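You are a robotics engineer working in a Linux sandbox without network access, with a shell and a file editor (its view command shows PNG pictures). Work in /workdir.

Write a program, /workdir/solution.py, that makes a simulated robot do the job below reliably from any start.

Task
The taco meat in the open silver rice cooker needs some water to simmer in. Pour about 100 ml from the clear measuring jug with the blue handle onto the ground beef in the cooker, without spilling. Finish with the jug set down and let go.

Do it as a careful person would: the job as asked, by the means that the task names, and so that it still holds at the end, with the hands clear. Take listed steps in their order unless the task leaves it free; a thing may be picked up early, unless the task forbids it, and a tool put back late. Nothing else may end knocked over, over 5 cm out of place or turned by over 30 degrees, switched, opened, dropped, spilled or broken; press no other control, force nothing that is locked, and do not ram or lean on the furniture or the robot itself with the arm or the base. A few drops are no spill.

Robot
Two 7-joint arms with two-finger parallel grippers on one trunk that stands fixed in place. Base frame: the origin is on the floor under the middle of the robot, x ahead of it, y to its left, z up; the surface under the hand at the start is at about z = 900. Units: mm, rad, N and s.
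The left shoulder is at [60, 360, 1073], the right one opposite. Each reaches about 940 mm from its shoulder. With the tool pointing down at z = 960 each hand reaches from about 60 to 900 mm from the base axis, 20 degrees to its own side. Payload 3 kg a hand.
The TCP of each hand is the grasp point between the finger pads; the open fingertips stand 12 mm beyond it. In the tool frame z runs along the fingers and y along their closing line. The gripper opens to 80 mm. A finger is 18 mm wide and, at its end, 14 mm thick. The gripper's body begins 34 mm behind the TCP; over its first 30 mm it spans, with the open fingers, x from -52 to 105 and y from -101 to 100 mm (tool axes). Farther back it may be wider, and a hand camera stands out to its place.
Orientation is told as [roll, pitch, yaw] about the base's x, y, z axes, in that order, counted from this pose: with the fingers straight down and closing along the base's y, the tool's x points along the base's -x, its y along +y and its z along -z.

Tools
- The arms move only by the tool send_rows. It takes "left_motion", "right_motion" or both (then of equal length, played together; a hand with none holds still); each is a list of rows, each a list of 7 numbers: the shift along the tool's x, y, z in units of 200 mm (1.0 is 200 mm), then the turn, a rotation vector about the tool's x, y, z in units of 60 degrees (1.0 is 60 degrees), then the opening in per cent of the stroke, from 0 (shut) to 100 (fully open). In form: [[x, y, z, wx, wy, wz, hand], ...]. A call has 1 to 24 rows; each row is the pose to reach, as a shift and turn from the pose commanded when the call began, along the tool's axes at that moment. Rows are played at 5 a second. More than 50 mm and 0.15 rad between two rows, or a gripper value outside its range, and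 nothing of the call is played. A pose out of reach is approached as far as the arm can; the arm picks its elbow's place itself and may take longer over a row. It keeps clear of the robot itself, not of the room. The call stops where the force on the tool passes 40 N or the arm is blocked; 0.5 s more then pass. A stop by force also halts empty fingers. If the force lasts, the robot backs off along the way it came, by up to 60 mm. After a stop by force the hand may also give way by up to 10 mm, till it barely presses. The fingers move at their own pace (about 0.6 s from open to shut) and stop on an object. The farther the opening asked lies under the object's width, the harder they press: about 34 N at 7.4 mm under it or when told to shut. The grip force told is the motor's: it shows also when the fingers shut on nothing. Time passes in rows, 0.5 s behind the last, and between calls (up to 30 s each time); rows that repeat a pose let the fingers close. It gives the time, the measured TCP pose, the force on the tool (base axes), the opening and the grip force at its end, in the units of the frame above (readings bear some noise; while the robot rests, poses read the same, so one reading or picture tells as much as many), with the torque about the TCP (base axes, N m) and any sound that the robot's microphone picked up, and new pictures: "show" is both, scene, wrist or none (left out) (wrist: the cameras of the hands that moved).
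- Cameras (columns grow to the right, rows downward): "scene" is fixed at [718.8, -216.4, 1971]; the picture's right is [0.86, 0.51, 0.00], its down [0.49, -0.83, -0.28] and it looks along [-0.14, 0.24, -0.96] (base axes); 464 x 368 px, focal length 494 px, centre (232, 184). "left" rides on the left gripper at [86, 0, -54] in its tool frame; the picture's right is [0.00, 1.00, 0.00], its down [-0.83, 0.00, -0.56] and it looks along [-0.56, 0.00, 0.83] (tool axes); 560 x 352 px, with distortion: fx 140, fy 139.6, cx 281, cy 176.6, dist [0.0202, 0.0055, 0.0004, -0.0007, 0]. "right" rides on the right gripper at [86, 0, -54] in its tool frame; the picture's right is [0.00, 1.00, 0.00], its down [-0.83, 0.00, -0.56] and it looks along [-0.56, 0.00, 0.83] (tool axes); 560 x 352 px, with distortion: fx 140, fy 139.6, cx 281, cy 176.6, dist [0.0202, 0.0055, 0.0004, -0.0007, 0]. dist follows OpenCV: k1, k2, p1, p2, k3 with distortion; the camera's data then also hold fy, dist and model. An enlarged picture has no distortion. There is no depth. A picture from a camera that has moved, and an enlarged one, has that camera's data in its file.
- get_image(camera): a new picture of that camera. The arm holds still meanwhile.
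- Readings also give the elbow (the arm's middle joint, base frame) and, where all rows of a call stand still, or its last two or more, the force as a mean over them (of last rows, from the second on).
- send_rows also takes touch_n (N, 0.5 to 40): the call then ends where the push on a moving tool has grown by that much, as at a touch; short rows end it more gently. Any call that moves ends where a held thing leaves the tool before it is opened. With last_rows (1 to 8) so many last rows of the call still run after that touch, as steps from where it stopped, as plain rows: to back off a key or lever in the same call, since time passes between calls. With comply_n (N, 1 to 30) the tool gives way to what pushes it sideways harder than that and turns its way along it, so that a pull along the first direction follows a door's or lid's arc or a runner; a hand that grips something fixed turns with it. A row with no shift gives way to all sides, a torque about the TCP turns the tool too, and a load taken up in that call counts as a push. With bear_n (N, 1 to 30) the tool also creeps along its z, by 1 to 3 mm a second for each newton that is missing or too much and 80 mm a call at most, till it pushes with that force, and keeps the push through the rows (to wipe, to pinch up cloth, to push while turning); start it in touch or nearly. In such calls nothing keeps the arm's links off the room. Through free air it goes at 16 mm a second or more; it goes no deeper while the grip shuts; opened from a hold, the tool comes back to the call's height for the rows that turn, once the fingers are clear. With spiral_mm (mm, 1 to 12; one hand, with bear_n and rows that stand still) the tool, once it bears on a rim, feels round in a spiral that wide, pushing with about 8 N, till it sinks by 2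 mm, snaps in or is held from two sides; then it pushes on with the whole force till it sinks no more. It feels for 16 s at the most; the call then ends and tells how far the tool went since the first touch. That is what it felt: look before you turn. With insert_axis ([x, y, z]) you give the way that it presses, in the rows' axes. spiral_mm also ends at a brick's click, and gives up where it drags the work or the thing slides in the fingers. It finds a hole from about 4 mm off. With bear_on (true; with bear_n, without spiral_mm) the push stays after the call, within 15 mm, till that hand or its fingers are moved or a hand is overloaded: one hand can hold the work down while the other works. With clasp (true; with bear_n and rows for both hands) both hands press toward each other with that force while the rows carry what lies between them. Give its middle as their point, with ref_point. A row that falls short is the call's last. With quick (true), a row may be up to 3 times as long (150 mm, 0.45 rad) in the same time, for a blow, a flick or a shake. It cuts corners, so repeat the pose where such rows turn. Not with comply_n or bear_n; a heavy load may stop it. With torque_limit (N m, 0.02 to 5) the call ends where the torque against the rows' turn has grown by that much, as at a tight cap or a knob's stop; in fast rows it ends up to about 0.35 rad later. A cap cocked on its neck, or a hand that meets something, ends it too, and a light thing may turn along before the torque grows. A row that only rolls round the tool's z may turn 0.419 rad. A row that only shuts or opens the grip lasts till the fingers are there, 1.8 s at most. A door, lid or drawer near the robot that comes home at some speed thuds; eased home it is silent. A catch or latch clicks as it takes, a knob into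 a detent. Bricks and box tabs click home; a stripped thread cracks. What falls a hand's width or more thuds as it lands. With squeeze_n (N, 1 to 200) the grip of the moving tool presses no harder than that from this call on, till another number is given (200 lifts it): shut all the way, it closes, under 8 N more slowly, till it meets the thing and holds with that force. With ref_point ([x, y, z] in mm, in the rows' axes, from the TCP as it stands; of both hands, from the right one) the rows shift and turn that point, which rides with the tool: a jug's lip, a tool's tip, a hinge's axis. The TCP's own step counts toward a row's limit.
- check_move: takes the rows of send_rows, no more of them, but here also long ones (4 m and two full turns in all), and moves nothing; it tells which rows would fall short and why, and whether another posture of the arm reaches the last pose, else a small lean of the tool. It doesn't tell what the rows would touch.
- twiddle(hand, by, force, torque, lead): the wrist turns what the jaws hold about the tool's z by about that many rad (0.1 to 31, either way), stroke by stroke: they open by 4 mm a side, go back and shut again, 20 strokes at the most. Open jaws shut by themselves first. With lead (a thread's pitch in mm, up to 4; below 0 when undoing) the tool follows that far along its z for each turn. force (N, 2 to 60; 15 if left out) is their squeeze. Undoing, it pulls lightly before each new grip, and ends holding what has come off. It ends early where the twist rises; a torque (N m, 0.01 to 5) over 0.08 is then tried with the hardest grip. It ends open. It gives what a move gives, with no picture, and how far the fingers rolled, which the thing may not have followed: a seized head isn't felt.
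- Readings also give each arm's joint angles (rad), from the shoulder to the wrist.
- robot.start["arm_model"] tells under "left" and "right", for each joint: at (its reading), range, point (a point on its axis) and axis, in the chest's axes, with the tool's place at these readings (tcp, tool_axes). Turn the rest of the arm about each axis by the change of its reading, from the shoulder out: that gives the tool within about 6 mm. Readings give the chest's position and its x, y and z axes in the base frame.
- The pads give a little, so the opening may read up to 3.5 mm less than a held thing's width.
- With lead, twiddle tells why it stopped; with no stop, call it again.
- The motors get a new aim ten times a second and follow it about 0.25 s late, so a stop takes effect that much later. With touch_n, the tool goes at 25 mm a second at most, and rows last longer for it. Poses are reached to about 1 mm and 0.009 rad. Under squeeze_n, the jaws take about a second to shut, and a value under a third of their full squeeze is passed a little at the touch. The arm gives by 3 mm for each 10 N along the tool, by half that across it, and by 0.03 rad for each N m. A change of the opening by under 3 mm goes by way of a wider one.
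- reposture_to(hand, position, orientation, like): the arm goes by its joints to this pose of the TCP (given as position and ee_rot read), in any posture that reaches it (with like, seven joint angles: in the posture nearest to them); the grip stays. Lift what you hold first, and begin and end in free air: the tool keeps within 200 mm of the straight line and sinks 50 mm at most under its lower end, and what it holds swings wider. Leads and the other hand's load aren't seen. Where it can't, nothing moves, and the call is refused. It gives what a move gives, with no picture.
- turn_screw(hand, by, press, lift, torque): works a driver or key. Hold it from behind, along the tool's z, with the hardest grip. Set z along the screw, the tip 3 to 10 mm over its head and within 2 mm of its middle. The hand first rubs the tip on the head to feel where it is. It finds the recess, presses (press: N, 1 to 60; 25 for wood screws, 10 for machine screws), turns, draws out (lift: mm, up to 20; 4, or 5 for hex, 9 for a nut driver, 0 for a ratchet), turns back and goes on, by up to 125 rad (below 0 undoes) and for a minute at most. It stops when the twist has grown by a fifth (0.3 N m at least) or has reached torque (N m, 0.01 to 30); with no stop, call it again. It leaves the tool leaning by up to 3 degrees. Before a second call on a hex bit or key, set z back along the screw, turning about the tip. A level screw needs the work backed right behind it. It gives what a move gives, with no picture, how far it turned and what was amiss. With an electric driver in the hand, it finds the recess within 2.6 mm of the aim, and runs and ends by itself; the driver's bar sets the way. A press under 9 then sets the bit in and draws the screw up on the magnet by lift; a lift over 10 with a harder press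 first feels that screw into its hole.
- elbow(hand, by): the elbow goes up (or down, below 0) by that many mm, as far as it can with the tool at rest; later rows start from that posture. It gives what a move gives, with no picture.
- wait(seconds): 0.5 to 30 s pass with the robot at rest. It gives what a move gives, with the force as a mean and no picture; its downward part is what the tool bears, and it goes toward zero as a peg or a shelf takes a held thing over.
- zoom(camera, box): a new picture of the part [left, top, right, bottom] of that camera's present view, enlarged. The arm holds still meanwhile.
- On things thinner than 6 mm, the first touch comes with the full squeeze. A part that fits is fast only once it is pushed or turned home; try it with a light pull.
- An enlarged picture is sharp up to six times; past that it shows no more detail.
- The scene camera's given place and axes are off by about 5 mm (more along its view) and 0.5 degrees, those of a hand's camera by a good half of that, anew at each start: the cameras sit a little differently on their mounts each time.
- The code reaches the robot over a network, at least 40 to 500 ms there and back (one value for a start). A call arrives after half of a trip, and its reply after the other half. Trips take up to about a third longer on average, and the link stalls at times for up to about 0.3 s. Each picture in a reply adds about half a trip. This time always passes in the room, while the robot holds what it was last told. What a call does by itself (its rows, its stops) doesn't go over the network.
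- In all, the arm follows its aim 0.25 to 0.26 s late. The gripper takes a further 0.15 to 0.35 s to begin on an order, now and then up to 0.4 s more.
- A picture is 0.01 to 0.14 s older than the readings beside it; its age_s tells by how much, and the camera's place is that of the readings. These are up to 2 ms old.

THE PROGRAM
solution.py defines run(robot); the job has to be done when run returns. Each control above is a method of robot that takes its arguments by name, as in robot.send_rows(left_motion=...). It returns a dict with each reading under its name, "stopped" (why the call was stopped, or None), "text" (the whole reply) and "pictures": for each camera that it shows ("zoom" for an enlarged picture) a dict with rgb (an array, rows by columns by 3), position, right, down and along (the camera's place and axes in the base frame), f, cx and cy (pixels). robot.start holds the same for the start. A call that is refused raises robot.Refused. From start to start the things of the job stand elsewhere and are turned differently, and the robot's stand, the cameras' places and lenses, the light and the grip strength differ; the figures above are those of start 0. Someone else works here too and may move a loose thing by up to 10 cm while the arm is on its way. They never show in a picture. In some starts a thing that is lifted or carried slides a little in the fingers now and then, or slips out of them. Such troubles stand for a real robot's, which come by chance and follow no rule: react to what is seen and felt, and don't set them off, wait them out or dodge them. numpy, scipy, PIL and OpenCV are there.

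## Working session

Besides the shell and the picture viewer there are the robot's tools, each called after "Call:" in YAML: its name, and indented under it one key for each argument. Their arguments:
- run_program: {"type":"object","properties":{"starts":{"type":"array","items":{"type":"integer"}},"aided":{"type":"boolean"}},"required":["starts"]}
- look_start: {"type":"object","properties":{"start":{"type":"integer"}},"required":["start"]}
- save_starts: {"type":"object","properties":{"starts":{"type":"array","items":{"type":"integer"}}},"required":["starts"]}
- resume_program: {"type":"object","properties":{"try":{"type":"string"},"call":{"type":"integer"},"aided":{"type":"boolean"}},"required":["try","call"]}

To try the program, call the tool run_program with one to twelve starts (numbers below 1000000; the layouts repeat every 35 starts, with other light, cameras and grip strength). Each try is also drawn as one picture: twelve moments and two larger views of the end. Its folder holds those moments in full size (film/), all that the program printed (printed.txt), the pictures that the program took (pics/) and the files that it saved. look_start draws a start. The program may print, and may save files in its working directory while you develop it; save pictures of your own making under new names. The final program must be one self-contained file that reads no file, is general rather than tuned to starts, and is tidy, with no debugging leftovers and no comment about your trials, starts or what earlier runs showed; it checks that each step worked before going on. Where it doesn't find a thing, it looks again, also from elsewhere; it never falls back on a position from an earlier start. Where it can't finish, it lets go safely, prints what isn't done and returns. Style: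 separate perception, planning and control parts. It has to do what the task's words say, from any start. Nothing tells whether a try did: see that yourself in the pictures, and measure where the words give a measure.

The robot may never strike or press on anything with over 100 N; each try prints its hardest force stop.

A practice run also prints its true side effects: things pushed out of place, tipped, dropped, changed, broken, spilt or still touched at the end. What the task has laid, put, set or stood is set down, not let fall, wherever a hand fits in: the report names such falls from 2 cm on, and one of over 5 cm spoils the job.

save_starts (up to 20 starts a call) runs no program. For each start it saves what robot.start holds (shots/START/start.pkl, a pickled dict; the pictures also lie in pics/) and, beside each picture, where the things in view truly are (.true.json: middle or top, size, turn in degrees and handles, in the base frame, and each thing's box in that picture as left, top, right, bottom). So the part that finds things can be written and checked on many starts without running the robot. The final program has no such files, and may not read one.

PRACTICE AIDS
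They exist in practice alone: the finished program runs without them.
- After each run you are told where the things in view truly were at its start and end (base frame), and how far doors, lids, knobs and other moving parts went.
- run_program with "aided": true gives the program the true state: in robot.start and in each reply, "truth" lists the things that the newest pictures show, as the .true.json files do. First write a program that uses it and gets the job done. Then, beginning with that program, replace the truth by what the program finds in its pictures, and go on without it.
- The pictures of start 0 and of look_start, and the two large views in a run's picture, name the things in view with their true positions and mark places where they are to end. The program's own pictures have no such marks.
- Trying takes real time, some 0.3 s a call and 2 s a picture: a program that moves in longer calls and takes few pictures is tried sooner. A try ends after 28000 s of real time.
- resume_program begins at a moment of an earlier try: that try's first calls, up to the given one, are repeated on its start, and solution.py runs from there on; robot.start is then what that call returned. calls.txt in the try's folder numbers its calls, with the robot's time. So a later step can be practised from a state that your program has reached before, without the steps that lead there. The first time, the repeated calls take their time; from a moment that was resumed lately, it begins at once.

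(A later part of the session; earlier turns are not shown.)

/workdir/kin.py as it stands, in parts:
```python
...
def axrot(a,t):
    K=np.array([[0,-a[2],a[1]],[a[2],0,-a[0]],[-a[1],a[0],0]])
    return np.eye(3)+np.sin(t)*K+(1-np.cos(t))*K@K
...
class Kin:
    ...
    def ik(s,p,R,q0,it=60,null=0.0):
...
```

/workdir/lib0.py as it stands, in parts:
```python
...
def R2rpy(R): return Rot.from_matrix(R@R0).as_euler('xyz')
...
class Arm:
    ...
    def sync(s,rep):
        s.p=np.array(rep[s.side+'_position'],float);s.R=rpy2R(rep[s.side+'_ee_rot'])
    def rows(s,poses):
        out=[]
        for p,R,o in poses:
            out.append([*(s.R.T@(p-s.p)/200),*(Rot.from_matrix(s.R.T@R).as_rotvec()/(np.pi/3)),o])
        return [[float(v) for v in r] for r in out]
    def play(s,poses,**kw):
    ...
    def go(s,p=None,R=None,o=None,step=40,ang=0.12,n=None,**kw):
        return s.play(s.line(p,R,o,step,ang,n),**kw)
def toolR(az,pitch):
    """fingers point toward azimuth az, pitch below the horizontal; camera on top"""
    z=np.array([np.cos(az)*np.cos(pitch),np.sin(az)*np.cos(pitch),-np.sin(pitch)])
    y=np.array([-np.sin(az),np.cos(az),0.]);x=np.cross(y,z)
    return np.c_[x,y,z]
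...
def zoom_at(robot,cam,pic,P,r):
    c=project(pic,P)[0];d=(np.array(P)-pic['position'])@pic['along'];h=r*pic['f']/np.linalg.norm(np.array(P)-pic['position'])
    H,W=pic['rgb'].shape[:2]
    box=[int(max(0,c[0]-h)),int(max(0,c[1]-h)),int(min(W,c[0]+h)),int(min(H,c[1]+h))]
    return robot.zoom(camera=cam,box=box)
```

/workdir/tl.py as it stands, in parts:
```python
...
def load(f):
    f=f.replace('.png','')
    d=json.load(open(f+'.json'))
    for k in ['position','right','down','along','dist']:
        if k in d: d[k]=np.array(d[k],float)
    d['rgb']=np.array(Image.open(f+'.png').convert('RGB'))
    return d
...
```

```bash
cd /workdir; cut -c1-170 runs/007_start7/printed.txt; echo; cut -c1-170 runs/007_start42/printed.txt
```

```text
(35, 0, 100, 99) at Fe 0.18 Fn -0.09 Fz -0.24 Me 0.03 Mn 0.01 Mz 0.00 gap 36.3 0.0 p [480.3, -154.5, 1000.7] H [482.0, -153.0, 988.0] -168.0 tilt 0 [900.0, 1045.0]
 shut Fe 0.16 Fn -0.06 Fz 0.30 Me -0.16 Mn -0.01 Mz -0.04 gap 12.3 28.8 p [480.2, -154.4, 1000.7] H [482.0, -154.0, 988.0] -167.0 tilt 0 [900.0, 1045.0]
 +2 Fe 0.19 Fn -0.10 Fz -2.93 Me -0.03 Mn -0.19 Mz 0.04 gap 12.3 29.1 p [480.5, -154.4, 1001.6] H [483.0, -154.0, 989.0] -167.0 tilt 0 [900.0, 1046.0]
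 +5 Fe 0.00 Fn -0.07 Fz -3.37 Me 0.01 Mn -0.24 Mz 0.00 gap 12.3 28.8 p [480.2, -153.7, 1004.8] H [482.0, -153.0, 992.0] -167.0 tilt 2 [900.0, 1049.0]
 +10 Fe -0.10 Fn 0.32 Fz -3.65 Me -0.01 Mn -0.31 Mz -0.01 gap 12.1 28.5 p [479.5, -153.3, 1009.3] H [481.0, -153.0, 997.0] -167.0 tilt 4 [899.0, 1054.0]
 +20 Fe -0.19 Fn -0.12 Fz -3.75 Me -0.00 Mn -0.27 Mz -0.01 gap 12.3 28.7 p [479.1, -153.9, 1021.0] H [480.0, -154.0, 1008.0] -167.0 tilt 8 [898.0, 1066.0]
 +30 Fe 0.06 Fn -0.04 Fz -3.86 Me 0.04 Mn -0.29 Mz 0.00 gap 12.3 28.6 p [479.4, -154.0, 1031.0] H [480.0, -154.0, 1018.0] -167.0 tilt 13 [897.0, 1076.0]
 +45 Fe -0.10 Fn 0.22 Fz -4.51 Me -0.01 Mn -0.36 Mz 0.03 gap 12.3 29.0 p [480.2, -153.6, 1045.4] H [480.0, -154.0, 1033.0] -166.0 tilt 17 [904.0, 1091.0]
 +60 Fe 0.04 Fn -0.05 Fz -4.44 Me -0.01 Mn -0.38 Mz 0.04 gap 12.3 28.6 p [479.4, -153.0, 1060.5] H [479.0, -153.0, 1048.0] -166.0 tilt 17 [918.0, 1106.0]
STOP stopped in row 7 (right hand): the force on the tool changed by as much as was asked; the commanded pose now lies on the row's line, as far along as the tool got
 down Fe -0.24 Fn -0.07 Fz -2.62 Me -0.04 Mn -0.19 Mz 0.03 gap 12.3 28.7 p [479.2, -153.9, 1037.8] H [479.0, -154.0, 1026.0] -166.0 tilt 16 [896.0, 1083.0]
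(45, 0, 100, 99) at Fe 0.06 Fn -0.03 Fz 0.03 Me 0.04 Mn -0.04 Mz -0.01 gap 36.1 0.0 p [456.0, -155.0, 999.6] H [456.0, -156.0, 988.0] -168.0 tilt 0 [900.0, 1045.0]
 shut Fe -0.11 Fn -0.57 Fz 0.03 Me 0.06 Mn -0.00 Mz 0.11 gap 12.1 28.7 p [455.9, -155.6, 999.7] H [455.0, -156.0, 988.0] -168.0 tilt 0 [900.0, 1045.0]
 +2 Fe -0.20 Fn -0.05 Fz -2.72 Me 0.02 Mn -0.23 Mz 0.02 gap 12.1 28.8 p [455.9, -155.7, 1001.0] H [456.0, -156.0, 989.0] -168.0 tilt 1 [900.0, 1047.0]
 +5 Fe -0.14 Fn -0.01 Fz -3.42 Me 0.01 Mn -0.25 Mz 0.04 gap 12.1 29.0 p [455.5, -156.3, 1004.4] H [455.0, -156.0, 993.0] -168.0 tilt 2 [899.0, 1051.0]
 +10 Fe 0.01 Fn 0.14 Fz -3.59 Me -0.02 Mn -0.32 Mz 0.00 gap 12.1 29.0 p [455.7, -156.1, 1009.8] H [455.0, -156.0, 998.0] -168.0 tilt 4 [899.0, 1056.0]
 +20 Fe 0.23 Fn 0.01 Fz -2.66 Me 0.07 Mn -0.13 Mz -0.02 gap 12.0 28.8 p [456.2, -155.8, 1020.1] H [455.0, -156.0, 1009.0] -169.0 tilt 8 [898.0, 1066.0]
 +30 Fe 0.25 Fn -0.06 Fz -3.44 Me 0.04 Mn -0.23 Mz -0.07 gap 12.0 29.1 p [455.1, -156.2, 1030.0] H [453.0, -156.0, 1018.0] -169.0 tilt 13 [897.0, 1076.0]
 +45 Fe 0.11 Fn -0.17 Fz -4.27 Me 0.02 Mn -0.29 Mz 0.03 gap 12.2 28.4 p [456.4, -155.6, 1044.7] H [453.0, -156.0, 1034.0] -169.0 tilt 20 [896.0, 1090.0]
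 +60 Fe -0.22 Fn 0.08 Fz -4.38 Me -0.02 Mn -0.24 Mz 0.03 gap 12.2 29.1 p [457.6, -156.0, 1059.4] H [453.0, -157.0, 1049.0] -169.0 tilt 30 [894.0, 1103.0]
STOP stopped in row 2 (right hand): the force on the tool changed by as much as was asked; the commanded pose now lies on the row's line, as far along as the tool got
 down Fe -0.27 Fn 0.03 Fz -1.47 Me -0.01 Mn 0.06 Mz 0.00 gap 12.1 28.9 p [457.2, -155.4, 1059.0] H [452.0, -156.0, 1049.0] -169.0 tilt 30 [894.0, 1102.0]
(45, 0, 125, 93) at Fe -0.09 Fn 0.03 Fz -0.16 Me -0.02 Mn 0.00 Mz 0.03 gap 36.1 0.0 p [427.1, -159.9, 1025.3] H [424.0, -161.0, 988.0] -169.0 tilt 0 [900.0, 1045.0]
 shut Fe 0.23 Fn 0.28 Fz 0.30 Me -0.15 Mn 0.03 Mz -0.05 gap 12.3 28.9 p [427.1, -159.9, 1025.3] H [424.0, -161.0, 988.0] -169.0 tilt 0 [900.0, 1045.0]
 +2 Fe -0.16 Fn 0.03 Fz -2.31 Me -0.08 Mn -0.14 Mz -0.01 gap 12.3 29.0 p [427.6, -160.0, 1026.6] H [424.0, -161.0, 989.0] -169.0 tilt 1 [900.0, 1047.0]
 +5 Fe -0.15 Fn -0.07 Fz -2.55 Me 0.00 Mn -0.08 Mz -0.02 gap 12.3 29.2 p [428.2, -160.2, 1029.3] H [424.0, -161.0, 992.0] -169.0 tilt 2 [899.0, 1050.0]
 +10 Fe -0.50 Fn -0.04 Fz -2.56 Me 0.02 Mn -0.01 Mz 0.00 gap 12.3 29.1 p [428.8, -161.0, 1034.5] H [424.0, -162.0, 997.0] -169.0 tilt 4 [899.0, 1055.0]
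 +20 Fe -0.05 Fn -0.05 Fz -2.36 Me -0.03 Mn -0.12 Mz 0.01 gap 12.3 29.4 p [429.5, -160.1, 1045.6] H [421.0, -162.0, 1009.0] -169.0 tilt 9 [898.0, 1067.0]
 +30 Fe -0.01 Fn -0.18 Fz -2.73 Me -0.02 Mn -0.12 Mz -0.02 gap 12.3 29.2 p [429.2, -160.5, 1055.7] H [418.0, -163.0, 1020.0] -169.0 tilt 14 [897.0, 1077.0]
 +45 Fe 0.01 Fn -0.04 Fz -4.39 Me -0.03 Mn -0.30 Mz 0.00 gap 12.3 28.4 p [429.0, -160.2, 1069.5] H [415.0, -163.0, 1028.0] -169.0 tilt 18 [896.0, 1085.0]
 +60 Fe -0.04 Fn 0.02 Fz -4.38 Me -0.02 Mn -0.26 Mz 0.00 gap 12.3 28.6 p [429.6, -160.8, 1085.3] H [415.0, -163.0, 1044.0] -169.0 tilt 19 [910.0, 1101.0]
STOP stopped in row 6 (right hand): the force on the tool changed by as much as was asked; the commanded pose now lies on the row's line, as far along as the tool got
 down Fe -0.06 Fn -0.29 Fz -3.14 Me 0.01 Mn -0.19 Mz 0.01 gap 12.3 29.2 p [429.3, -160.3, 1070.5] H [414.0, -163.0, 1029.0] -169.0 tilt 18 [896.0, 1086.0]
(60, 0, 131, 74) at Fe -0.08 Fn -0.08 Fz 0.04 Me -0.02 Mn 0.02 Mz -0.03 gap 36.4 0.1 p [414.1, -163.2, 1031.2] H [390.0, -167.0, 988.0] -170.0 tilt 0 [900.0, 1045.0]
 shut Fe 0.38 Fn -0.41 Fz -0.03 Me -0.10 Mn 0.02 Mz 0.04 gap 12.3 28.9 p [414.1, -163.1, 1031.2] H [390.0, -167.0, 988.0] -170.0 tilt 0 [900.0, 1045.0]
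 +2 Fe -0.01 Fn -0.03 Fz -3.18 Me 0.03 Mn -0.19 Mz -0.02 gap 12.3 29.2 p [414.3, -163.2, 1032.1] H [390.0, -168.0, 989.0] -170.0 tilt 0 [900.0, 1047.0]
 +5 Fe -0.03 Fn -0.02 Fz -4.20 Me -0.02 Mn -0.25 Mz 0.05 gap 12.3 29.0 p [414.4, -163.2, 1035.0] H [389.0, -167.0, 993.0] -170.0 tilt 2 [899.0, 1050.0]
 +10 Fe -0.07 Fn -0.07 Fz -4.49 Me -0.01 Mn -0.29 Mz 0.00 gap 12.3 29.2 p [414.8, -163.6, 1041.5] H [389.0, -168.0, 999.0] -170.0 tilt 2 [906.0, 1056.0]
 +20 Fe 0.06 Fn 0.03 Fz -4.48 Me -0.02 Mn -0.32 Mz 0.00 gap 12.3 28.6 p [413.7, -163.1, 1051.7] H [388.0, -168.0, 1009.0] -170.0 tilt 2 [915.0, 1067.0]
 +30 Fe 0.04 Fn -0.04 Fz -4.39 Me -0.00 Mn -0.29 Mz -0.01 gap 12.3 29.5 p [414.0, -163.1, 1062.2] H [388.0, -168.0, 1020.0] -170.0 tilt 3 [925.0, 1078.0]
 +45 Fe -0.01 Fn -0.16 Fz -4.65 Me -0.00 Mn -0.29 Mz 0.00 gap 12.3 28.8 p [413.6, -163.8, 1076.2] H [387.0, -168.0, 1034.0] -170.0 tilt 3 [938.0, 1092.0]
 +60 Fe 0.00 Fn 0.00 Fz -4.63 Me 0.02 Mn -0.32 Mz 0.00 gap 12.3 29.5 p [413.1, -163.6, 1091.5] H [387.0, -168.0, 1050.0] -170.0 tilt 3 [953.0, 1107.0]
STOP stopped in row 9 (right hand): the force on the tool changed by as much as was asked; the commanded pose now lies on the row's line, as far along as the tool got
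 down Fe -0.28 Fn 0.07 Fz -3.06 Me -0.02 Mn -0.03 Mz 0.00 gap 12.3 28.9 p [414.5, -162.3, 1057.0] H [381.0, -169.0, 1020.0] -170.0 tilt 14 [897.0, 1078.0]

(35, 0, 100, 99) at Fe -0.03 Fn -0.09 Fz -0.05 Me 0.00 Mn 0.01 Mz 0.01 gap 35.9 0.0 p [482.9, -151.3, 1001.1] H [482.0, -153.0, 988.0] -168.0 tilt 0 [900.0, 1045.0]
 shut Fe -0.07 Fn -0.36 Fz 0.20 Me 0.04 Mn -0.04 Mz 0.10 gap 12.1 29.3 p [482.9, -151.3, 1001.1] H [482.0, -151.0, 988.0] -169.0 tilt 0 [900.0, 1045.0]
 +2 Fe 0.07 Fn -0.17 Fz -3.21 Me 0.02 Mn -0.23 Mz 0.03 gap 12.1 29.9 p [483.4, -151.2, 1002.5] H [482.0, -151.0, 989.0] -169.0 tilt 0 [900.0, 1046.0]
 +5 Fe -0.05 Fn -0.15 Fz -3.74 Me -0.03 Mn -0.29 Mz 0.04 gap 12.1 30.4 p [483.7, -151.3, 1005.3] H [482.0, -152.0, 992.0] -169.0 tilt 2 [900.0, 1050.0]
 +10 Fe 0.11 Fn -0.11 Fz -3.31 Me -0.02 Mn -0.26 Mz 0.01 gap 12.1 29.6 p [483.4, -151.5, 1011.0] H [482.0, -152.0, 998.0] -169.0 tilt 4 [899.0, 1055.0]
 +20 Fe -0.03 Fn -0.10 Fz -3.44 Me 0.01 Mn -0.25 Mz -0.01 gap 12.0 30.1 p [484.1, -151.9, 1020.9] H [481.0, -152.0, 1008.0] -169.0 tilt 8 [898.0, 1066.0]
 +30 Fe -0.04 Fn -0.47 Fz -0.97 Me -0.06 Mn 0.08 Mz 0.03 gap 12.0 29.6 p [482.3, -152.0, 1030.6] H [479.0, -153.0, 1017.0] -169.0 tilt 12 [897.0, 1075.0]
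 +45 Fe -0.03 Fn -0.18 Fz -3.11 Me -0.03 Mn -0.17 Mz 0.00 gap 12.0 29.5 p [482.4, -153.2, 1044.8] H [477.0, -154.0, 1032.0] -169.0 tilt 20 [896.0, 1089.0]
 +60 Fe -0.13 Fn -0.12 Fz -3.21 Me 0.03 Mn -0.13 Mz -0.01 gap 12.0 29.8 p [482.5, -153.0, 1060.5] H [476.0, -155.0, 1049.0] -169.0 tilt 30 [894.0, 1103.0]
STOP stopped in row 2 (right hand): the force on the tool changed by as much as was asked; the commanded pose now lies on the row's line, as far along as the tool got
 down Fe -0.07 Fn 0.03 Fz -2.91 Me -0.01 Mn -0.15 Mz 0.03 gap 12.0 30.5 p [482.7, -152.9, 1060.2] H [476.0, -154.0, 1049.0] -169.0 tilt 30 [893.0, 1103.0]
(45, 0, 100, 99) at Fe 0.10 Fn -0.05 Fz 0.06 Me 0.00 Mn 0.01 Mz -0.02 gap 36.0 0.0 p [446.4, -165.7, 1000.3] H [447.0, -165.0, 988.0] -166.0 tilt 0 [900.0, 1045.0]
 shut Fe -0.00 Fn 0.16 Fz 0.40 Me 0.03 Mn 0.02 Mz -0.06 gap 12.3 30.4 p [446.3, -165.8, 1000.3] H [447.0, -166.0, 988.0] -166.0 tilt 0 [900.0, 1045.0]
 +2 Fe 0.08 Fn 0.01 Fz -3.39 Me 0.01 Mn -0.29 Mz -0.02 gap 12.3 30.1 p [446.3, -165.2, 1001.9] H [447.0, -165.0, 989.0] -166.0 tilt 1 [900.0, 1047.0]
 +5 Fe 0.09 Fn -0.08 Fz -3.56 Me -0.05 Mn -0.29 Mz -0.04 gap 12.0 30.4 p [446.7, -165.6, 1004.8] H [447.0, -165.0, 992.0] -166.0 tilt 2 [900.0, 1050.0]
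 +10 Fe 0.00 Fn -0.20 Fz -3.37 Me -0.01 Mn -0.28 Mz 0.00 gap 12.0 30.3 p [445.9, -165.2, 1009.5] H [446.0, -165.0, 997.0] -166.0 tilt 4 [899.0, 1055.0]
 +20 Fe -0.07 Fn -0.03 Fz -3.64 Me 0.05 Mn -0.27 Mz -0.04 gap 12.0 30.1 p [445.7, -165.7, 1020.6] H [445.0, -166.0, 1008.0] -166.0 tilt 8 [898.0, 1066.0]
 +30 Fe -0.10 Fn 0.20 Fz -3.18 Me 0.05 Mn -0.22 Mz 0.00 gap 12.2 29.9 p [446.6, -165.0, 1030.5] H [445.0, -165.0, 1018.0] -165.0 tilt 13 [897.0, 1076.0]
 +45 Fe -0.00 Fn 0.03 Fz -4.47 Me 0.01 Mn -0.32 Mz 0.02 gap 12.4 30.2 p [446.7, -164.9, 1045.3] H [444.0, -166.0, 1033.0] -165.0 tilt 20 [896.0, 1090.0]
 +60 Fe -0.02 Fn -0.15 Fz -4.37 Me -0.02 Mn -0.39 Mz -0.04 gap 12.4 30.2 p [447.2, -165.0, 1061.1] H [445.0, -166.0, 1049.0] -165.0 tilt 20 [911.0, 1106.0]
STOP stopped in row 6 (right hand): the force on the tool changed by as much as was asked; the commanded pose now lies on the row's line, as far along as the tool got
 down Fe -0.15 Fn 0.25 Fz -2.43 Me -0.01 Mn -0.09 Mz 0.02 gap 12.4 30.4 p [446.7, -164.4, 1044.6] H [445.0, -165.0, 1033.0] -165.0 tilt 20 [895.0, 1090.0]
(45, 0, 125, 93) at Fe 0.12 Fn 0.14 Fz 0.12 Me -0.01 Mn 0.02 Mz 0.02 gap 36.3 0.0 p [427.9, -166.4, 1024.6] H [422.0, -167.0, 988.0] -168.0 tilt 0 [900.0, 1045.0]
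 shut Fe 0.54 Fn -0.08 Fz 0.70 Me 0.04 Mn 0.14 Mz 0.04 gap 12.4 30.2 p [427.8, -166.4, 1024.5] H [422.0, -168.0, 988.0] -167.0 tilt 0 [900.0, 1045.0]
 +2 Fe -0.21 Fn -0.05 Fz -2.82 Me -0.01 Mn -0.12 Mz 0.01 gap 12.4 29.9 p [428.1, -166.8, 1026.0] H [422.0, -168.0, 989.0] -168.0 tilt 0 [900.0, 1046.0]
 +5 Fe 0.04 Fn 0.07 Fz -2.78 Me -0.04 Mn -0.15 Mz 0.05 gap 12.2 29.8 p [428.3, -166.6, 1029.3] H [421.0, -168.0, 993.0] -168.0 tilt 2 [900.0, 1050.0]
 +10 Fe -0.28 Fn 0.01 Fz -2.98 Me 0.02 Mn -0.16 Mz 0.00 gap 12.3 30.3 p [427.6, -165.8, 1033.7] H [420.0, -168.0, 997.0] -168.0 tilt 4 [899.0, 1055.0]
 +20 Fe 0.43 Fn -0.20 Fz -1.79 Me -0.01 Mn 0.01 Mz 0.00 gap 12.2 29.8 p [427.0, -166.1, 1044.9] H [416.0, -168.0, 1009.0] -167.0 tilt 9 [898.0, 1067.0]
 +30 Fe 0.10 Fn 0.01 Fz -3.13 Me -0.04 Mn -0.20 Mz 0.00 gap 11.9 30.1 p [427.1, -165.3, 1055.6] H [413.0, -169.0, 1021.0] -168.0 tilt 14 [897.0, 1079.0]
 +45 Fe 0.04 Fn -0.17 Fz -4.70 Me 0.02 Mn -0.23 Mz -0.01 gap 11.9 29.7 p [428.3, -166.4, 1069.1] H [410.0, -171.0, 1037.0] -168.0 tilt 22 [897.0, 1093.0]
 +60 Fe 0.06 Fn 0.02 Fz -4.51 Me -0.03 Mn -0.24 Mz 0.03 gap 11.9 30.2 p [428.5, -165.9, 1084.7] H [410.0, -170.0, 1052.0] -168.0 tilt 22 [912.0, 1108.0]
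STOP stopped in row 4 (right hand): the force on the tool changed by as much as was asked; the commanded pose now lies on the row's line, as far along as the tool got
 down Fe -0.16 Fn -0.17 Fz -3.03 Me -0.03 Mn -0.04 Mz 0.02 gap 11.9 29.8 p [427.9, -166.5, 1074.4] H [408.0, -171.0, 1043.0] -168.0 tilt 26 [895.0, 1098.0]
(60, 0, 131, 74) at Fe 0.09 Fn 0.03 Fz -0.09 Me 0.01 Mn 0.02 Mz 0.01 gap 36.3 0.1 p [388.3, -142.5, 1030.6] H [363.0, -139.0, 988.0] 172.0 tilt 0 [900.0, 1045.0]
 shut Fe 0.01 Fn -0.15 Fz -0.03 Me -0.05 Mn -0.01 Mz 0.01 gap 12.1 30.1 p [388.3, -142.5, 1030.6] H [363.0, -139.0, 988.0] 172.0 tilt 0 [900.0, 1045.0]
 +2 Fe 0.13 Fn 0.04 Fz -3.65 Me -0.02 Mn -0.23 Mz 0.02 gap 12.1 30.3 p [388.5, -142.7, 1031.5] H [363.0, -139.0, 989.0] 172.0 tilt 0 [900.0, 1047.0]
 +5 Fe -0.01 Fn -0.06 Fz -4.45 Me 0.01 Mn -0.30 Mz 0.00 gap 12.1 29.8 p [387.9, -142.4, 1034.6] H [362.0, -139.0, 992.0] 172.0 tilt 1 [902.0, 1050.0]
 +10 Fe -0.02 Fn -0.11 Fz -4.34 Me -0.01 Mn -0.30 Mz 0.03 gap 12.1 29.8 p [387.3, -142.9, 1040.9] H [361.0, -139.0, 998.0] 172.0 tilt 1 [908.0, 1056.0]
 +20 Fe -0.02 Fn -0.04 Fz -4.72 Me 0.00 Mn -0.30 Mz 0.00 gap 12.1 30.1 p [388.0, -142.5, 1050.3] H [362.0, -139.0, 1008.0] 172.0 tilt 1 [917.0, 1065.0]
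 +30 Fe 0.06 Fn 0.02 Fz -4.58 Me 0.01 Mn -0.30 Mz 0.02 gap 12.1 30.3 p [387.8, -142.0, 1061.0] H [361.0, -138.0, 1019.0] 172.0 tilt 1 [928.0, 1076.0]
 +45 Fe -0.01 Fn -0.10 Fz -4.52 Me 0.02 Mn -0.32 Mz 0.01 gap 12.1 30.7 p [387.6, -141.8, 1075.4] H [361.0, -138.0, 1033.0] 172.0 tilt 1 [941.0, 1091.0]
 +60 Fe 0.02 Fn -0.13 Fz -4.79 Me 0.00 Mn -0.30 Mz -0.01 gap 12.1 29.9 p [388.6, -141.6, 1090.8] H [362.0, -138.0, 1049.0] 172.0 tilt 2 [957.0, 1106.0]
 down Fe -0.18 Fn -0.23 Fz -2.79 Me -0.00 Mn -0.05 Mz 0.04 gap 12.1 30.3 p [387.8, -141.4, 1033.8] H [361.0, -138.0, 992.0] 172.0 tilt 1 [900.0, 1049.0]
```

```bash
cd /workdir; cat > an1.py <<'E'
import pickle, numpy as np
from kin import *
st=pickle.load(open('shots/0/start.pkl','rb'))
def Rz(a): return axrot([0,0,1.],a)
def Ry(a): return axrot([0,1.,0],a)
def grip(al,ga,s,r=78,h=133):
    # jug frame: x toward handle, z up; hand on side s*y
    w=np.array([0,s*np.cos(al),np.sin(al)]);e=np.array([1.,0,0])
    z=-(np.cos(ga)*w+np.sin(ga)*e);x=np.cos(ga)*e-np.sin(ga)*w
    return np.array([r,0,h]),np.c_[x,np.cross(z,x),z]
LIP=np.array([-60,0,145.])
def pour(pot,eaz,th,back=35,zl=1105):
    Rj=Rz(eaz)@Ry(-th);lip=np.r_[pot[:2]+back*np.array([np.cos(eaz),np.sin(eaz)]),zl]
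    return lip-Rj@LIP,Rj
if __name__=='__main__':
  np.set_printoptions(precision=2,suppress=True,linewidth=200)
  for side,s in [('left',-1),('left',1),('right',1),('right',-1)]:
    K=Kin(st,side)
    for pot in [(875,-32),(875,68),(775,68)]:
      pot=np.array(pot,float)
      for al,ga in [(15,28)]:
        gp,gR=grip(np.radians(al),np.radians(ga),s)
        for eaz in ([-100,-115,-130,-145,-160,180] if s==-1 else [100,115,130,145,160]):
            out=[]
            for th in [40,60,70,80]:
                pj,Rj=pour(pot,np.radians(eaz),np.radians(th),zl=1105+(80-th)*1.5)
                p=pj+Rj@gp;R=Rj@gR
                fl=p-207*R[:,2];v=fl-K.pt[0];c=abs(v@R[:,2]);pe=np.sqrt(v@v-c*c)
                out.append(np.hypot(c,pe-88))
            q,ok=K.ik(p,R,K.at,150,0.05)
            print(side,s,pot,al,ga,eaz,np.round(out),ok,q,'haz',np.round(np.degrees(np.arctan2(R[1,2],R[0,2]))),np.round(np.degrees(np.arcsin(-R[2,2]))))
E
python3 an1.py
```

```text
left -1 [875. -32.] 15 28 -100 [785. 760. 746. 731.] False [ 1.01  1.21 -1.35  0.75  1.26  0.67  2.08] haz -20.0 30.0
left -1 [875. -32.] 15 28 -115 [731. 723. 718. 712.] False [ 0.92  1.17 -1.32  0.66  1.54  0.76  2.08] haz -35.0 30.0
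left -1 [875. -32.] 15 28 -130 [685. 693. 697. 701.] True [ 0.83  0.88 -0.71  0.84  1.26  0.73  2.06] haz -50.0 30.0
left -1 [875. -32.] 15 28 -145 [648. 673. 687. 701.] True [ 0.56  0.77 -0.24  0.85  1.06  0.86  1.83] haz -65.0 30.0
left -1 [875. -32.] 15 28 -160 [625. 668. 692. 716.] True [0.36 0.91 0.01 0.58 0.94 1.15 1.74] haz -80.0 30.0
left -1 [875. -32.] 15 28 180 [628. 691. 725. 760.] False [-0.11  1.04  1.11  0.74  0.05  1.3   1.71] haz -100.0 30.0
left -1 [875.  68.] 15 28 -100 [727. 708. 697. 686.] False [ 1.07  1.18 -1.49  0.98  1.56  0.72  2.08] haz -20.0 30.0
left -1 [875.  68.] 15 28 -115 [676. 674. 672. 669.] False [ 1.03  0.87 -1.08  1.11  1.45  0.67  2.08] haz -35.0 30.0
left -1 [875.  68.] 15 28 -130 [632. 647. 655. 663.] True [ 0.65  0.59 -0.39  1.19  1.12  0.65  1.84] haz -50.0 30.0
left -1 [875.  68.] 15 28 -145 [600. 633. 651. 669.] True [ 0.4   0.56 -0.12  1.16  1.07  0.88  1.65] haz -65.0 30.0
left -1 [875.  68.] 15 28 -160 [585. 635. 663. 691.] True [ 0.25  0.66 -0.03  0.98  1.05  1.19  1.53] haz -80.0 30.0
left -1 [875.  68.] 15 28 180 [601. 670. 705. 741.] False [-0.25  1.04  1.16  0.72  0.06  1.44  1.65] haz -100.0 30.0
left -1 [775.  68.] 15 28 -100 [651. 628. 615. 600.] False [ 1.51  1.04 -1.56  1.51  1.56  0.64  2.08] haz -20.0 30.0
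left -1 [775.  68.] 15 28 -115 [598. 592. 588. 583.] True [ 1.41  0.54 -1.12  1.6   1.34  0.45  1.95] haz -35.0 30.0
left -1 [775.  68.] 15 28 -130 [552. 564. 569. 575.] True [ 0.56  0.23 -0.09  1.68  1.03  0.41  1.77] haz -50.0 30.0
left -1 [775.  68.] 15 28 -145 [518. 547. 563. 580.] True [0.31 0.21 0.09 1.66 1.09 0.7  1.54] haz -65.0 30.0
left -1 [775.  68.] 15 28 -160 [500. 548. 574. 600.] True [0.22 0.26 0.08 1.57 1.08 1.03 1.39] haz -80.0 30.0
left -1 [775.  68.] 15 28 180 [512. 579. 614. 649.] True [0.14 0.42 0.05 1.3  1.03 1.47 1.26] haz -100.0 30.0
left 1 [875. -32.] 15 28 100 [636. 669. 687. 706.] True [ 0.35  0.81  0.32  0.79 -1.16  1.01 -1.75] haz 20.0 30.0
left 1 [875. -32.] 15 28 115 [621. 672. 699. 727.] False [ 0.69  1.17 -1.    0.24  0.02  1.3  -1.86] haz 35.0 30.0
left 1 [875. -32.] 15 28 130 [629. 694. 729. 763.] False [ 0.97  1.07 -1.11  0.66 -0.04  1.36 -1.7 ] haz 50.0 30.0
left 1 [875. -32.] 15 28 145 [663. 735. 773. 811.] False [ 1.    1.1  -1.14  0.66 -0.03  1.61 -1.58] haz 65.0 30.0
left 1 [875. -32.] 15 28 160 [718. 790. 827. 865.] False [ 1.02  1.12 -1.15  0.65 -0.03  1.84 -1.47] haz 80.0 30.0
left 1 [875.  68.] 15 28 100 [611. 636. 650. 665.] True [ 0.15  0.57  0.29  1.18 -1.14  0.8  -1.69] haz 20.0 30.0
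left 1 [875.  68.] 15 28 115 [588. 632. 656. 681.] True [ 0.27  0.62  0.27  1.06 -1.18  1.12 -1.54] haz 35.0 30.0
left 1 [875.  68.] 15 28 130 [587. 647. 679. 712.] True [ 0.44  0.82  0.16  0.69 -1.15  1.46 -1.51] haz 50.0 30.0
left 1 [875.  68.] 15 28 145 [611. 681. 718. 755.] False [ 0.92  1.07 -1.17  0.66 -0.04  1.54 -1.62] haz 65.0 30.0
left 1 [875.  68.] 15 28 160 [659. 732. 769. 807.] False [ 0.94  1.1  -1.19  0.65 -0.03  1.77 -1.51] haz 80.0 30.0
left 1 [775.  68.] 15 28 100 [519. 548. 563. 579.] True [ 0.16  0.22  0.26  1.65 -1.16  0.74 -1.52] haz 20.0 30.0
left 1 [775.  68.] 15 28 115 [500. 547. 573. 599.] True [ 0.23  0.26  0.31  1.57 -1.18  1.08 -1.36] haz 35.0 30.0
left 1 [775.  68.] 15 28 130 [504. 567. 600. 633.] True [ 0.32  0.38  0.33  1.39 -1.18  1.43 -1.25] haz 50.0 30.0
left 1 [775.  68.] 15 28 145 [534. 606. 642. 679.] True [ 0.46  0.57  0.28  1.07 -1.17  1.77 -1.19] haz 65.0 30.0
left 1 [775.  68.] 15 28 160 [587. 659. 695. 732.] False [ 0.96  1.11 -1.27  0.49 -0.01  1.95 -1.48] haz 80.0 30.0
right 1 [875. -32.] 15 28 100 [747. 726. 714. 701.] False [ 1.    1.25 -1.55  0.83  1.56  0.75  2.08] haz 20.0 30.0
right 1 [875. -32.] 15 28 115 [695. 691. 687. 684.] False [ 1.04  1.   -1.2   1.    1.53  0.72  2.08] haz 35.0 30.0
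right 1 [875. -32.] 15 28 130 [650. 663. 669. 675.] True [ 0.72  0.67 -0.47  1.09  1.14  0.66  1.9 ] haz 50.0 30.0
right 1 [875. -32.] 15 28 145 [616. 646. 662. 679.] True [ 0.46  0.62 -0.16  1.07  1.06  0.86  1.7 ] haz 65.0 30.0
right 1 [875. -32.] 15 28 160 [598. 646. 672. 699.] True [ 0.3   0.71 -0.03  0.89  1.03  1.16  1.58] haz 80.0 30.0
right 1 [875.  68.] 15 28 100 [808. 781. 766. 750.] False [ 0.89  1.17 -1.03  0.56  0.83  0.64  2.08] haz 20.0 30.0
right 1 [875.  68.] 15 28 115 [753. 743. 737. 730.] False [ 0.9   1.06 -0.9   0.69  1.1   0.62  2.08] haz 35.0 30.0
right 1 [875.  68.] 15 28 130 [706. 712. 715. 717.] False [ 0.77  1.09 -0.9   0.5   1.37  0.81  2.08] haz 50.0 30.0
right 1 [875.  68.] 15 28 145 [668. 690. 703. 716.] True [ 0.55  0.94 -0.21  0.58  0.97  0.88  1.98] haz 65.0 30.0
right 1 [875.  68.] 15 28 160 [642. 683. 706. 729.] False [0.1  1.02 0.92 0.66 0.06 0.97 1.95] haz 80.0 30.0
right 1 [775.  68.] 15 28 100 [740. 709. 691. 671.] False [ 1.36  1.32 -1.71  1.1   1.56  0.77  2.08] haz 20.0 30.0
right 1 [775.  68.] 15 28 115 [683. 669. 660. 650.] False [ 1.43  1.03 -1.4   1.24  1.55  0.67  2.08] haz 35.0 30.0
right 1 [775.  68.] 15 28 130 [634. 636. 636. 636.] True [ 1.18  0.59 -0.77  1.34  1.24  0.52  1.95] haz 50.0 30.0
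right 1 [775.  68.] 15 28 145 [593. 612. 622. 632.] True [ 0.68  0.43 -0.13  1.39  1.04  0.61  1.74] haz 65.0 30.0
right 1 [775.  68.] 15 28 160 [564. 602. 622. 643.] True [0.46 0.44 0.05 1.34 1.03 0.88 1.56] haz 80.0 30.0
right -1 [875. -32.] 15 28 -100 [619. 647. 662. 679.] True [ 0.2   0.64  0.32  1.07 -1.16  0.88 -1.7 ] haz -20.0 30.0
right -1 [875. -32.] 15 28 -115 [599. 645. 671. 697.] True [ 0.34  0.72  0.27  0.91 -1.19  1.19 -1.57] haz -35.0 30.0
right -1 [875. -32.] 15 28 -130 [601. 663. 696. 729.] False [ 0.84  1.09 -1.12  0.53 -0.01  1.38 -1.74] haz -50.0 30.0
right -1 [875. -32.] 15 28 -145 [629. 700. 737. 774.] False [ 0.95  1.08 -1.16  0.66 -0.04  1.56 -1.61] haz -65.0 30.0
right -1 [875. -32.] 15 28 -160 [679. 752. 790. 827.] False [ 0.97  1.11 -1.17  0.66 -0.03  1.8  -1.5 ] haz -80.0 30.0
right -1 [875. -32.] 15 28 180 [771. 835. 869. 902.] False [ 0.96  1.12 -1.13  0.65 -0.02  2.09 -1.35] haz -100.0 30.0
right -1 [875.  68.] 15 28 -100 [648. 684. 703. 723.] False [ 0.79  1.05 -0.87  0.55 -0.04  0.95 -2.02] haz -20.0 30.0
right -1 [875.  68.] 15 28 -115 [636. 689. 718. 747.] False [ 0.96  1.03 -1.04  0.72 -0.04  1.12 -1.83] haz -35.0 30.0
right -1 [875.  68.] 15 28 -130 [648. 714. 749. 785.] False [ 1.    1.07 -1.09  0.67 -0.04  1.39 -1.69] haz -50.0 30.0
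right -1 [875.  68.] 15 28 -145 [684. 757. 795. 833.] False [ 1.03  1.1  -1.12  0.66 -0.04  1.63 -1.57] haz -65.0 30.0
right -1 [875.  68.] 15 28 -160 [741. 813. 850. 887.] False [ 1.05  1.12 -1.12  0.66 -0.03  1.86 -1.46] haz -80.0 30.0
right -1 [875.  68.] 15 28 180 [838. 898. 930. 962.] False [ 1.03  1.13 -1.05  0.65 -0.02  2.16 -1.3 ] haz -100.0 30.0
right -1 [775.  68.] 15 28 -100 [562. 601. 623. 645.] True [ 0.32  0.47  0.38  1.31 -1.23  1.03 -1.49] haz -20.0 30.0
right -1 [775.  68.] 15 28 -115 [555. 612. 642. 673.] True [ 0.46  0.57  0.36  1.12 -1.25  1.36 -1.39] haz -35.0 30.0
right -1 [775.  68.] 15 28 -130 [573. 642. 678. 714.] True [ 0.69  0.84  0.17  0.65 -1.18  1.69 -1.41] haz -50.0 30.0
right -1 [775.  68.] 15 28 -145 [616. 689. 727. 764.] False [ 1.16  1.07 -1.19  0.67 -0.06  1.73 -1.53] haz -65.0 30.0
right -1 [775.  68.] 15 28 -160 [678. 748. 784. 819.] False [ 1.16  1.1  -1.19  0.66 -0.04  1.96 -1.42] haz -80.0 30.0
right -1 [775.  68.] 15 28 180 [777. 834. 864. 894.] False [ 1.13  1.11 -1.12  0.66 -0.03  2.24 -1.26] haz -100.0 30.0
```

```bash
cd /workdir; cat > exp1.py <<'E'
def Rz(a): return axrot([0,0,1.],a)
def Ry(a): return axrot([0,1.,0],a)
def grip(al,ga,s,r=78,h=133):
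    w=np.array([0,s*np.cos(al),np.sin(al)]);e=np.array([1.,0,0])
    z=-(np.cos(ga)*w+np.sin(ga)*e);x=np.cos(ga)*e-np.sin(ga)*w
    return np.array([r,0,h]),np.c_[x,np.cross(z,x),z]
LIP=np.array([-60,0,145.])
def lipz(th,back):
    sl=np.pi/2-th+np.radians(4)
    return 1062+18+min((116-back)*np.tan(min(sl,1.5)),145*np.sin(sl))
def pour(pot,eaz,th,back=22):
    Rj=Rz(eaz)@Ry(-th);lip=np.r_[pot[:2]+back*np.array([np.cos(eaz),np.sin(eaz)]),lipz(th,back)]
    return lip-Rj@LIP,Rj
def things(rep): return {t['name']:t for t in rep['truth']}
def jug(robot,cam='scene'):
    return things(robot.get_image(camera=cam)).get('measuring jug')
LOG=[]
def show(tag,robot,side,T=2,pic=True):
    rep=robot.wait(seconds=T)
    j=(jug(robot,side) or jug(robot)) if pic else None
    M=np.array(rep[side+'_moment']);F=np.array(rep[side+'_mean force'])
    print(tag,'t',rep['t'],'F',F,'M',M,'gap',rep[side+'_finger_gap'],'p',rep[side+'_position'],'q',rep[side+'_joint angles'],j and (j['handles'][0],j['yaw'],'tilt',j['tilt'],j['foot_top_z']))
    return rep
def lookR(p,t):
    a=t-p;a=a/np.linalg.norm(a)
    return toolR(np.arctan2(a[1],a[0]),np.arcsin(-a[2])+np.radians(34))
def run(robot):
    side='left';s=1;eaz=np.radians(112)
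    A=Arm(robot,side);K=Kin(robot.start,side);B=Arm(robot,'right')
    T=things(robot.start);j=T['measuring jug'];pot=np.array(T['inner pot']['centre'])
    yaw=np.radians(j['yaw']);e=np.array([np.cos(yaw),np.sin(yaw),0])
    ax=np.array(j['handles'][0])-99*e;ax[2]=900
    gp,gR=grip(np.radians(15),np.radians(28),s)
    Rj=Rz(yaw);g=ax+Rj@gp;R=Rj@gR
    pre=g-R[:,2]*60
    q,ok=K.ik(pre+[0,0,80],R,K.at,200,0.05);print(q,ok)
    print(robot.check_move(**{side+'_motion':A.rows([(pre+[0,0,80],R,50)])})['text'])
    rep=robot.reposture_to(hand=side,position=list(pre+[0,0,80]),orientation=list(R2rpy(R)),like=list(q));print(rep['text'])
    A.sync(rep)
    op=np.array([pot[0]-300,pot[1]-330,1280]);B.go(op,lookR(op,np.r_[pot[:2],1130]))
    A.go(pre,R,45);show('pre',robot,side)
    A.go(g,R,step=10,touch_n=6);show('at',robot,side)
    A.go(o=0);A.go(o=0,n=2);show('shut',robot,side)
    for dz in [3,8,20,60]:
        A.go(g+[0,0,dz],step=5);show(f'+{dz}',robot,side)
    def jp(pj,Rj): return pj+Rj@gp,Rj@gR
    A.go(g+[0,0,200],step=15);show('up',robot,side,10)
    A.go(*jp(*pour(pot,eaz,np.radians(30))),step=15,ang=0.05,show='both');show('over',robot,side,10)
    for a,b in [(30,45),(45,58),(58,62),(62,64),(64,66),(66,68),(68,70),(70,72),(72,74)]:
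        A.play([(*jp(*pour(pot,eaz,np.radians(t))),0) for t in np.linspace(a,b,9)[1:]],show='both')
        rep=robot.get_image(camera='right')
        zoom_at(robot,'right',rep['pictures']['right'],np.r_[pot[:2],1130],160)
        show(f'th{b}',robot,side,3,False)
        show(f'th{b}',robot,side,10)
    A.play([(*jp(*pour(pot,eaz,np.radians(t))),0) for t in np.linspace(74,30,17)[1:]],show='both')
    show('back',robot,side,20)
    A.go(g+[0,0,200],R,step=15,ang=0.05);show('up',robot,side)
    A.go(g+[0,0,15],R,step=15);show('low',robot,side)
    A.go(g,R,step=3);show('down',robot,side)
    A.go(o=45);A.go(pre,step=10);show('out',robot,side)
    rep=robot.get_image(camera=side)
    zoom_at(robot,side,rep['pictures'][side],ax+[0,0,40],80)
E
cat lib0.py kin.py exp1.py > solution.py
```

```text
(no output)
```

Call:
run_program:
  starts: [13]
  aided: true

```text
start 13: the program ran to its end; ended at 264 s after 103 calls; force stops 0; side effects: none; picture: runs/008_start13/film.png
truly, at the start (base frame, mm): measuring jug middle [555.0, 107.0, 973.0], turned 77.0 degrees; inner pot middle [825.0, 18.0, 998.0], turned -125.0 degrees; lid release button middle [735.0, 80.0, 1028.0], slid to -0.0 (shut 0.0, open 4.0)
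truly, at the end (base frame, mm): measuring jug middle [555.0, 107.0, 973.0], turned 77.0 degrees; inner pot middle [825.0, 18.0, 998.0], turned -125.0 degrees; lid release button middle [735.0, 80.0, 1028.0], slid to -0.0 (shut 0.0, open 4.0); black air fryer plug middle [590.0, -588.0, 1062.0], turned 180.0 degrees; potato wedge bag middle [758.0, 271.0, 920.0]; small bowl middle [620.0, 495.0, 920.0], turned -90.0 degrees; cooking spoon middle [705.0, -315.0, 915.0], turned 68.0 degrees; rice cooker middle [830.0, 14.0, 982.0], turned -125.0 degrees
truly, parts that move: lid release button slides from 0 (shut) to 4 (open) mm: -0 at the start, -0 to -0 on the way, -0 at the end; orange air fryer heat dial turns from 0 (shut) to 240 (open) degrees: 0 at the start, 0 to 0 on the way, 0 at the end; orange air fryer timer dial turns from 0 (shut) to 240 (open) degrees: 0 at the start, 0 to 0 on the way, 0 at the end; rice cooker lid turns from 0 (shut) to 91 (open) degrees: 91 at the start, 91 to 91 on the way, 91 at the end; spice cupboard door turns from 0 (shut) to 90 (open) degrees: 0 at the start, 0 to 0 on the way, 0 at the end
7, 1.431, -1.021, 0.965, -1.429] ([571.0, 181.0, 988.0], 77.0, 'tilt', 0, [900.0, 1045.0])
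th68 t 154.2 F [0.02 0.06 0.1 ] M [ 0.05 -0.03  0.02] gap 0.0 p [755.9, 129.1, 1332.7] q [0.14, 0.241, 0.372, 1.412, -1.035, 0.995, -1.452] None
th68 t 164.8 F [-0.02 -0.02  0.01] M [ 0.   -0.04  0.  ] gap 0.0 p [755.9, 129.1, 1332.7] q [0.14, 0.241, 0.372, 1.412, -1.035, 0.995, -1.452] ([571.0, 181.0, 988.0], 77.0, 'tilt', 0, [900.0, 1045.0])
th70 t 171.2 F [ 0.   -0.04  0.03] M [ 0.03 -0.03  0.02] gap 0.0 p [757.1, 125.2, 1331.8] q [0.155, 0.262, 0.374, 1.382, -1.047, 1.033, -1.477] None
th70 t 181.8 F [ 0.06 -0.03  0.04] M [-0.02  0.    0.01] gap 0.0 p [757.1, 125.2, 1331.8] q [0.155, 0.262, 0.374, 1.382, -1.047, 1.033, -1.477] ([571.0, 181.0, 988.0], 77.0, 'tilt', 0, [900.0, 1045.0])
th72 t 188.2 F [ 0.05  0.21 -0.09] M [-0.01 -0.01  0.  ] gap 0.0 p [758.7, 120.9, 1329.7] q [0.173, 0.283, 0.374, 1.356, -1.065, 1.066, -1.499] None
th72 t 198.8 F [ 0.04 -0.07  0.06] M [ 0.03 -0.02 -0.02] gap 0.0 p [758.7, 120.9, 1329.7] q [0.173, 0.283, 0.374, 1.356, -1.065, 1.066, -1.499] ([571.0, 181.0, 988.0], 77.0, 'tilt', 0, [900.0, 1045.0])
th74 t 205.1 F [ 0.06  0.04 -0.02] M [-0.01  0.   -0.02] gap 0.0 p [759.9, 116.4, 1327.7] q [0.192, 0.304, 0.372, 1.333, -1.089, 1.098, -1.515] None
th74 t 215.7 F [ 0.03 -0.02  0.02] M [ 0.03 -0.01  0.01] gap 0.0 p [759.9, 116.4, 1327.7] q [0.192, 0.304, 0.372, 1.333, -1.089, 1.098, -1.515] ([571.0, 181.0, 988.0], 77.0, 'tilt', 0, [900.0, 1045.0])
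back t 240.5 F [-0.04  0.02  0.03] M [ 0.05  0.01 -0.03] gap 0.0 p [733.2, 186.3, 1353.3] q [-0.035, -0.005, 0.281, 1.775, -0.782, 0.377, -1.079] ([571.0, 181.0, 988.0], 77.0, 'tilt', 0, [900.0, 1045.0])
up t 247.1 F [-0.11 -0.07 -0.13] M [-0.01 -0.04 -0.03] gap 0.0 p [527.4, 194.3, 1319.3] q [1.115, -0.799, -0.639, 2.576, 0.258, -0.058, -2.154] ([571.0, 181.0, 988.0], 77.0, 'tilt', 0, [900.0, 1045.0])
low t 253.1 F [-0.08  0.02  0.09] M [0.   0.03 0.04] gap 0.0 p [528.4, 192.0, 1134.0] q [1.58, -0.929, -1.223, 2.827, 0.12, -0.538, -2.41] ([571.0, 181.0, 988.0], 77.0, 'tilt', 0, [900.0, 1045.0])
down t 257.5 F [-0.04  0.    0.04] M [ 0.03 -0.04  0.03] gap 0.0 p [526.4, 194.5, 1119.8] q [1.602, -0.946, -1.276, 2.845, 0.089, -0.565, -2.424] ([571.0, 181.0, 988.0], 77.0, 'tilt', 0, [900.0, 1045.0])
out t 263.4 F [ 0.12  0.01 -0.1 ] M [ 0.03  0.02 -0.02] gap 35.7 p [483.6, 234.6, 1132.7] q [1.285, -1.03, -1.101, 2.988, 0.073, -0.433, -2.403] ([571.0, 181.0, 988.0], 77.0, 'tilt', 0, [900.0, 1045.0])
```

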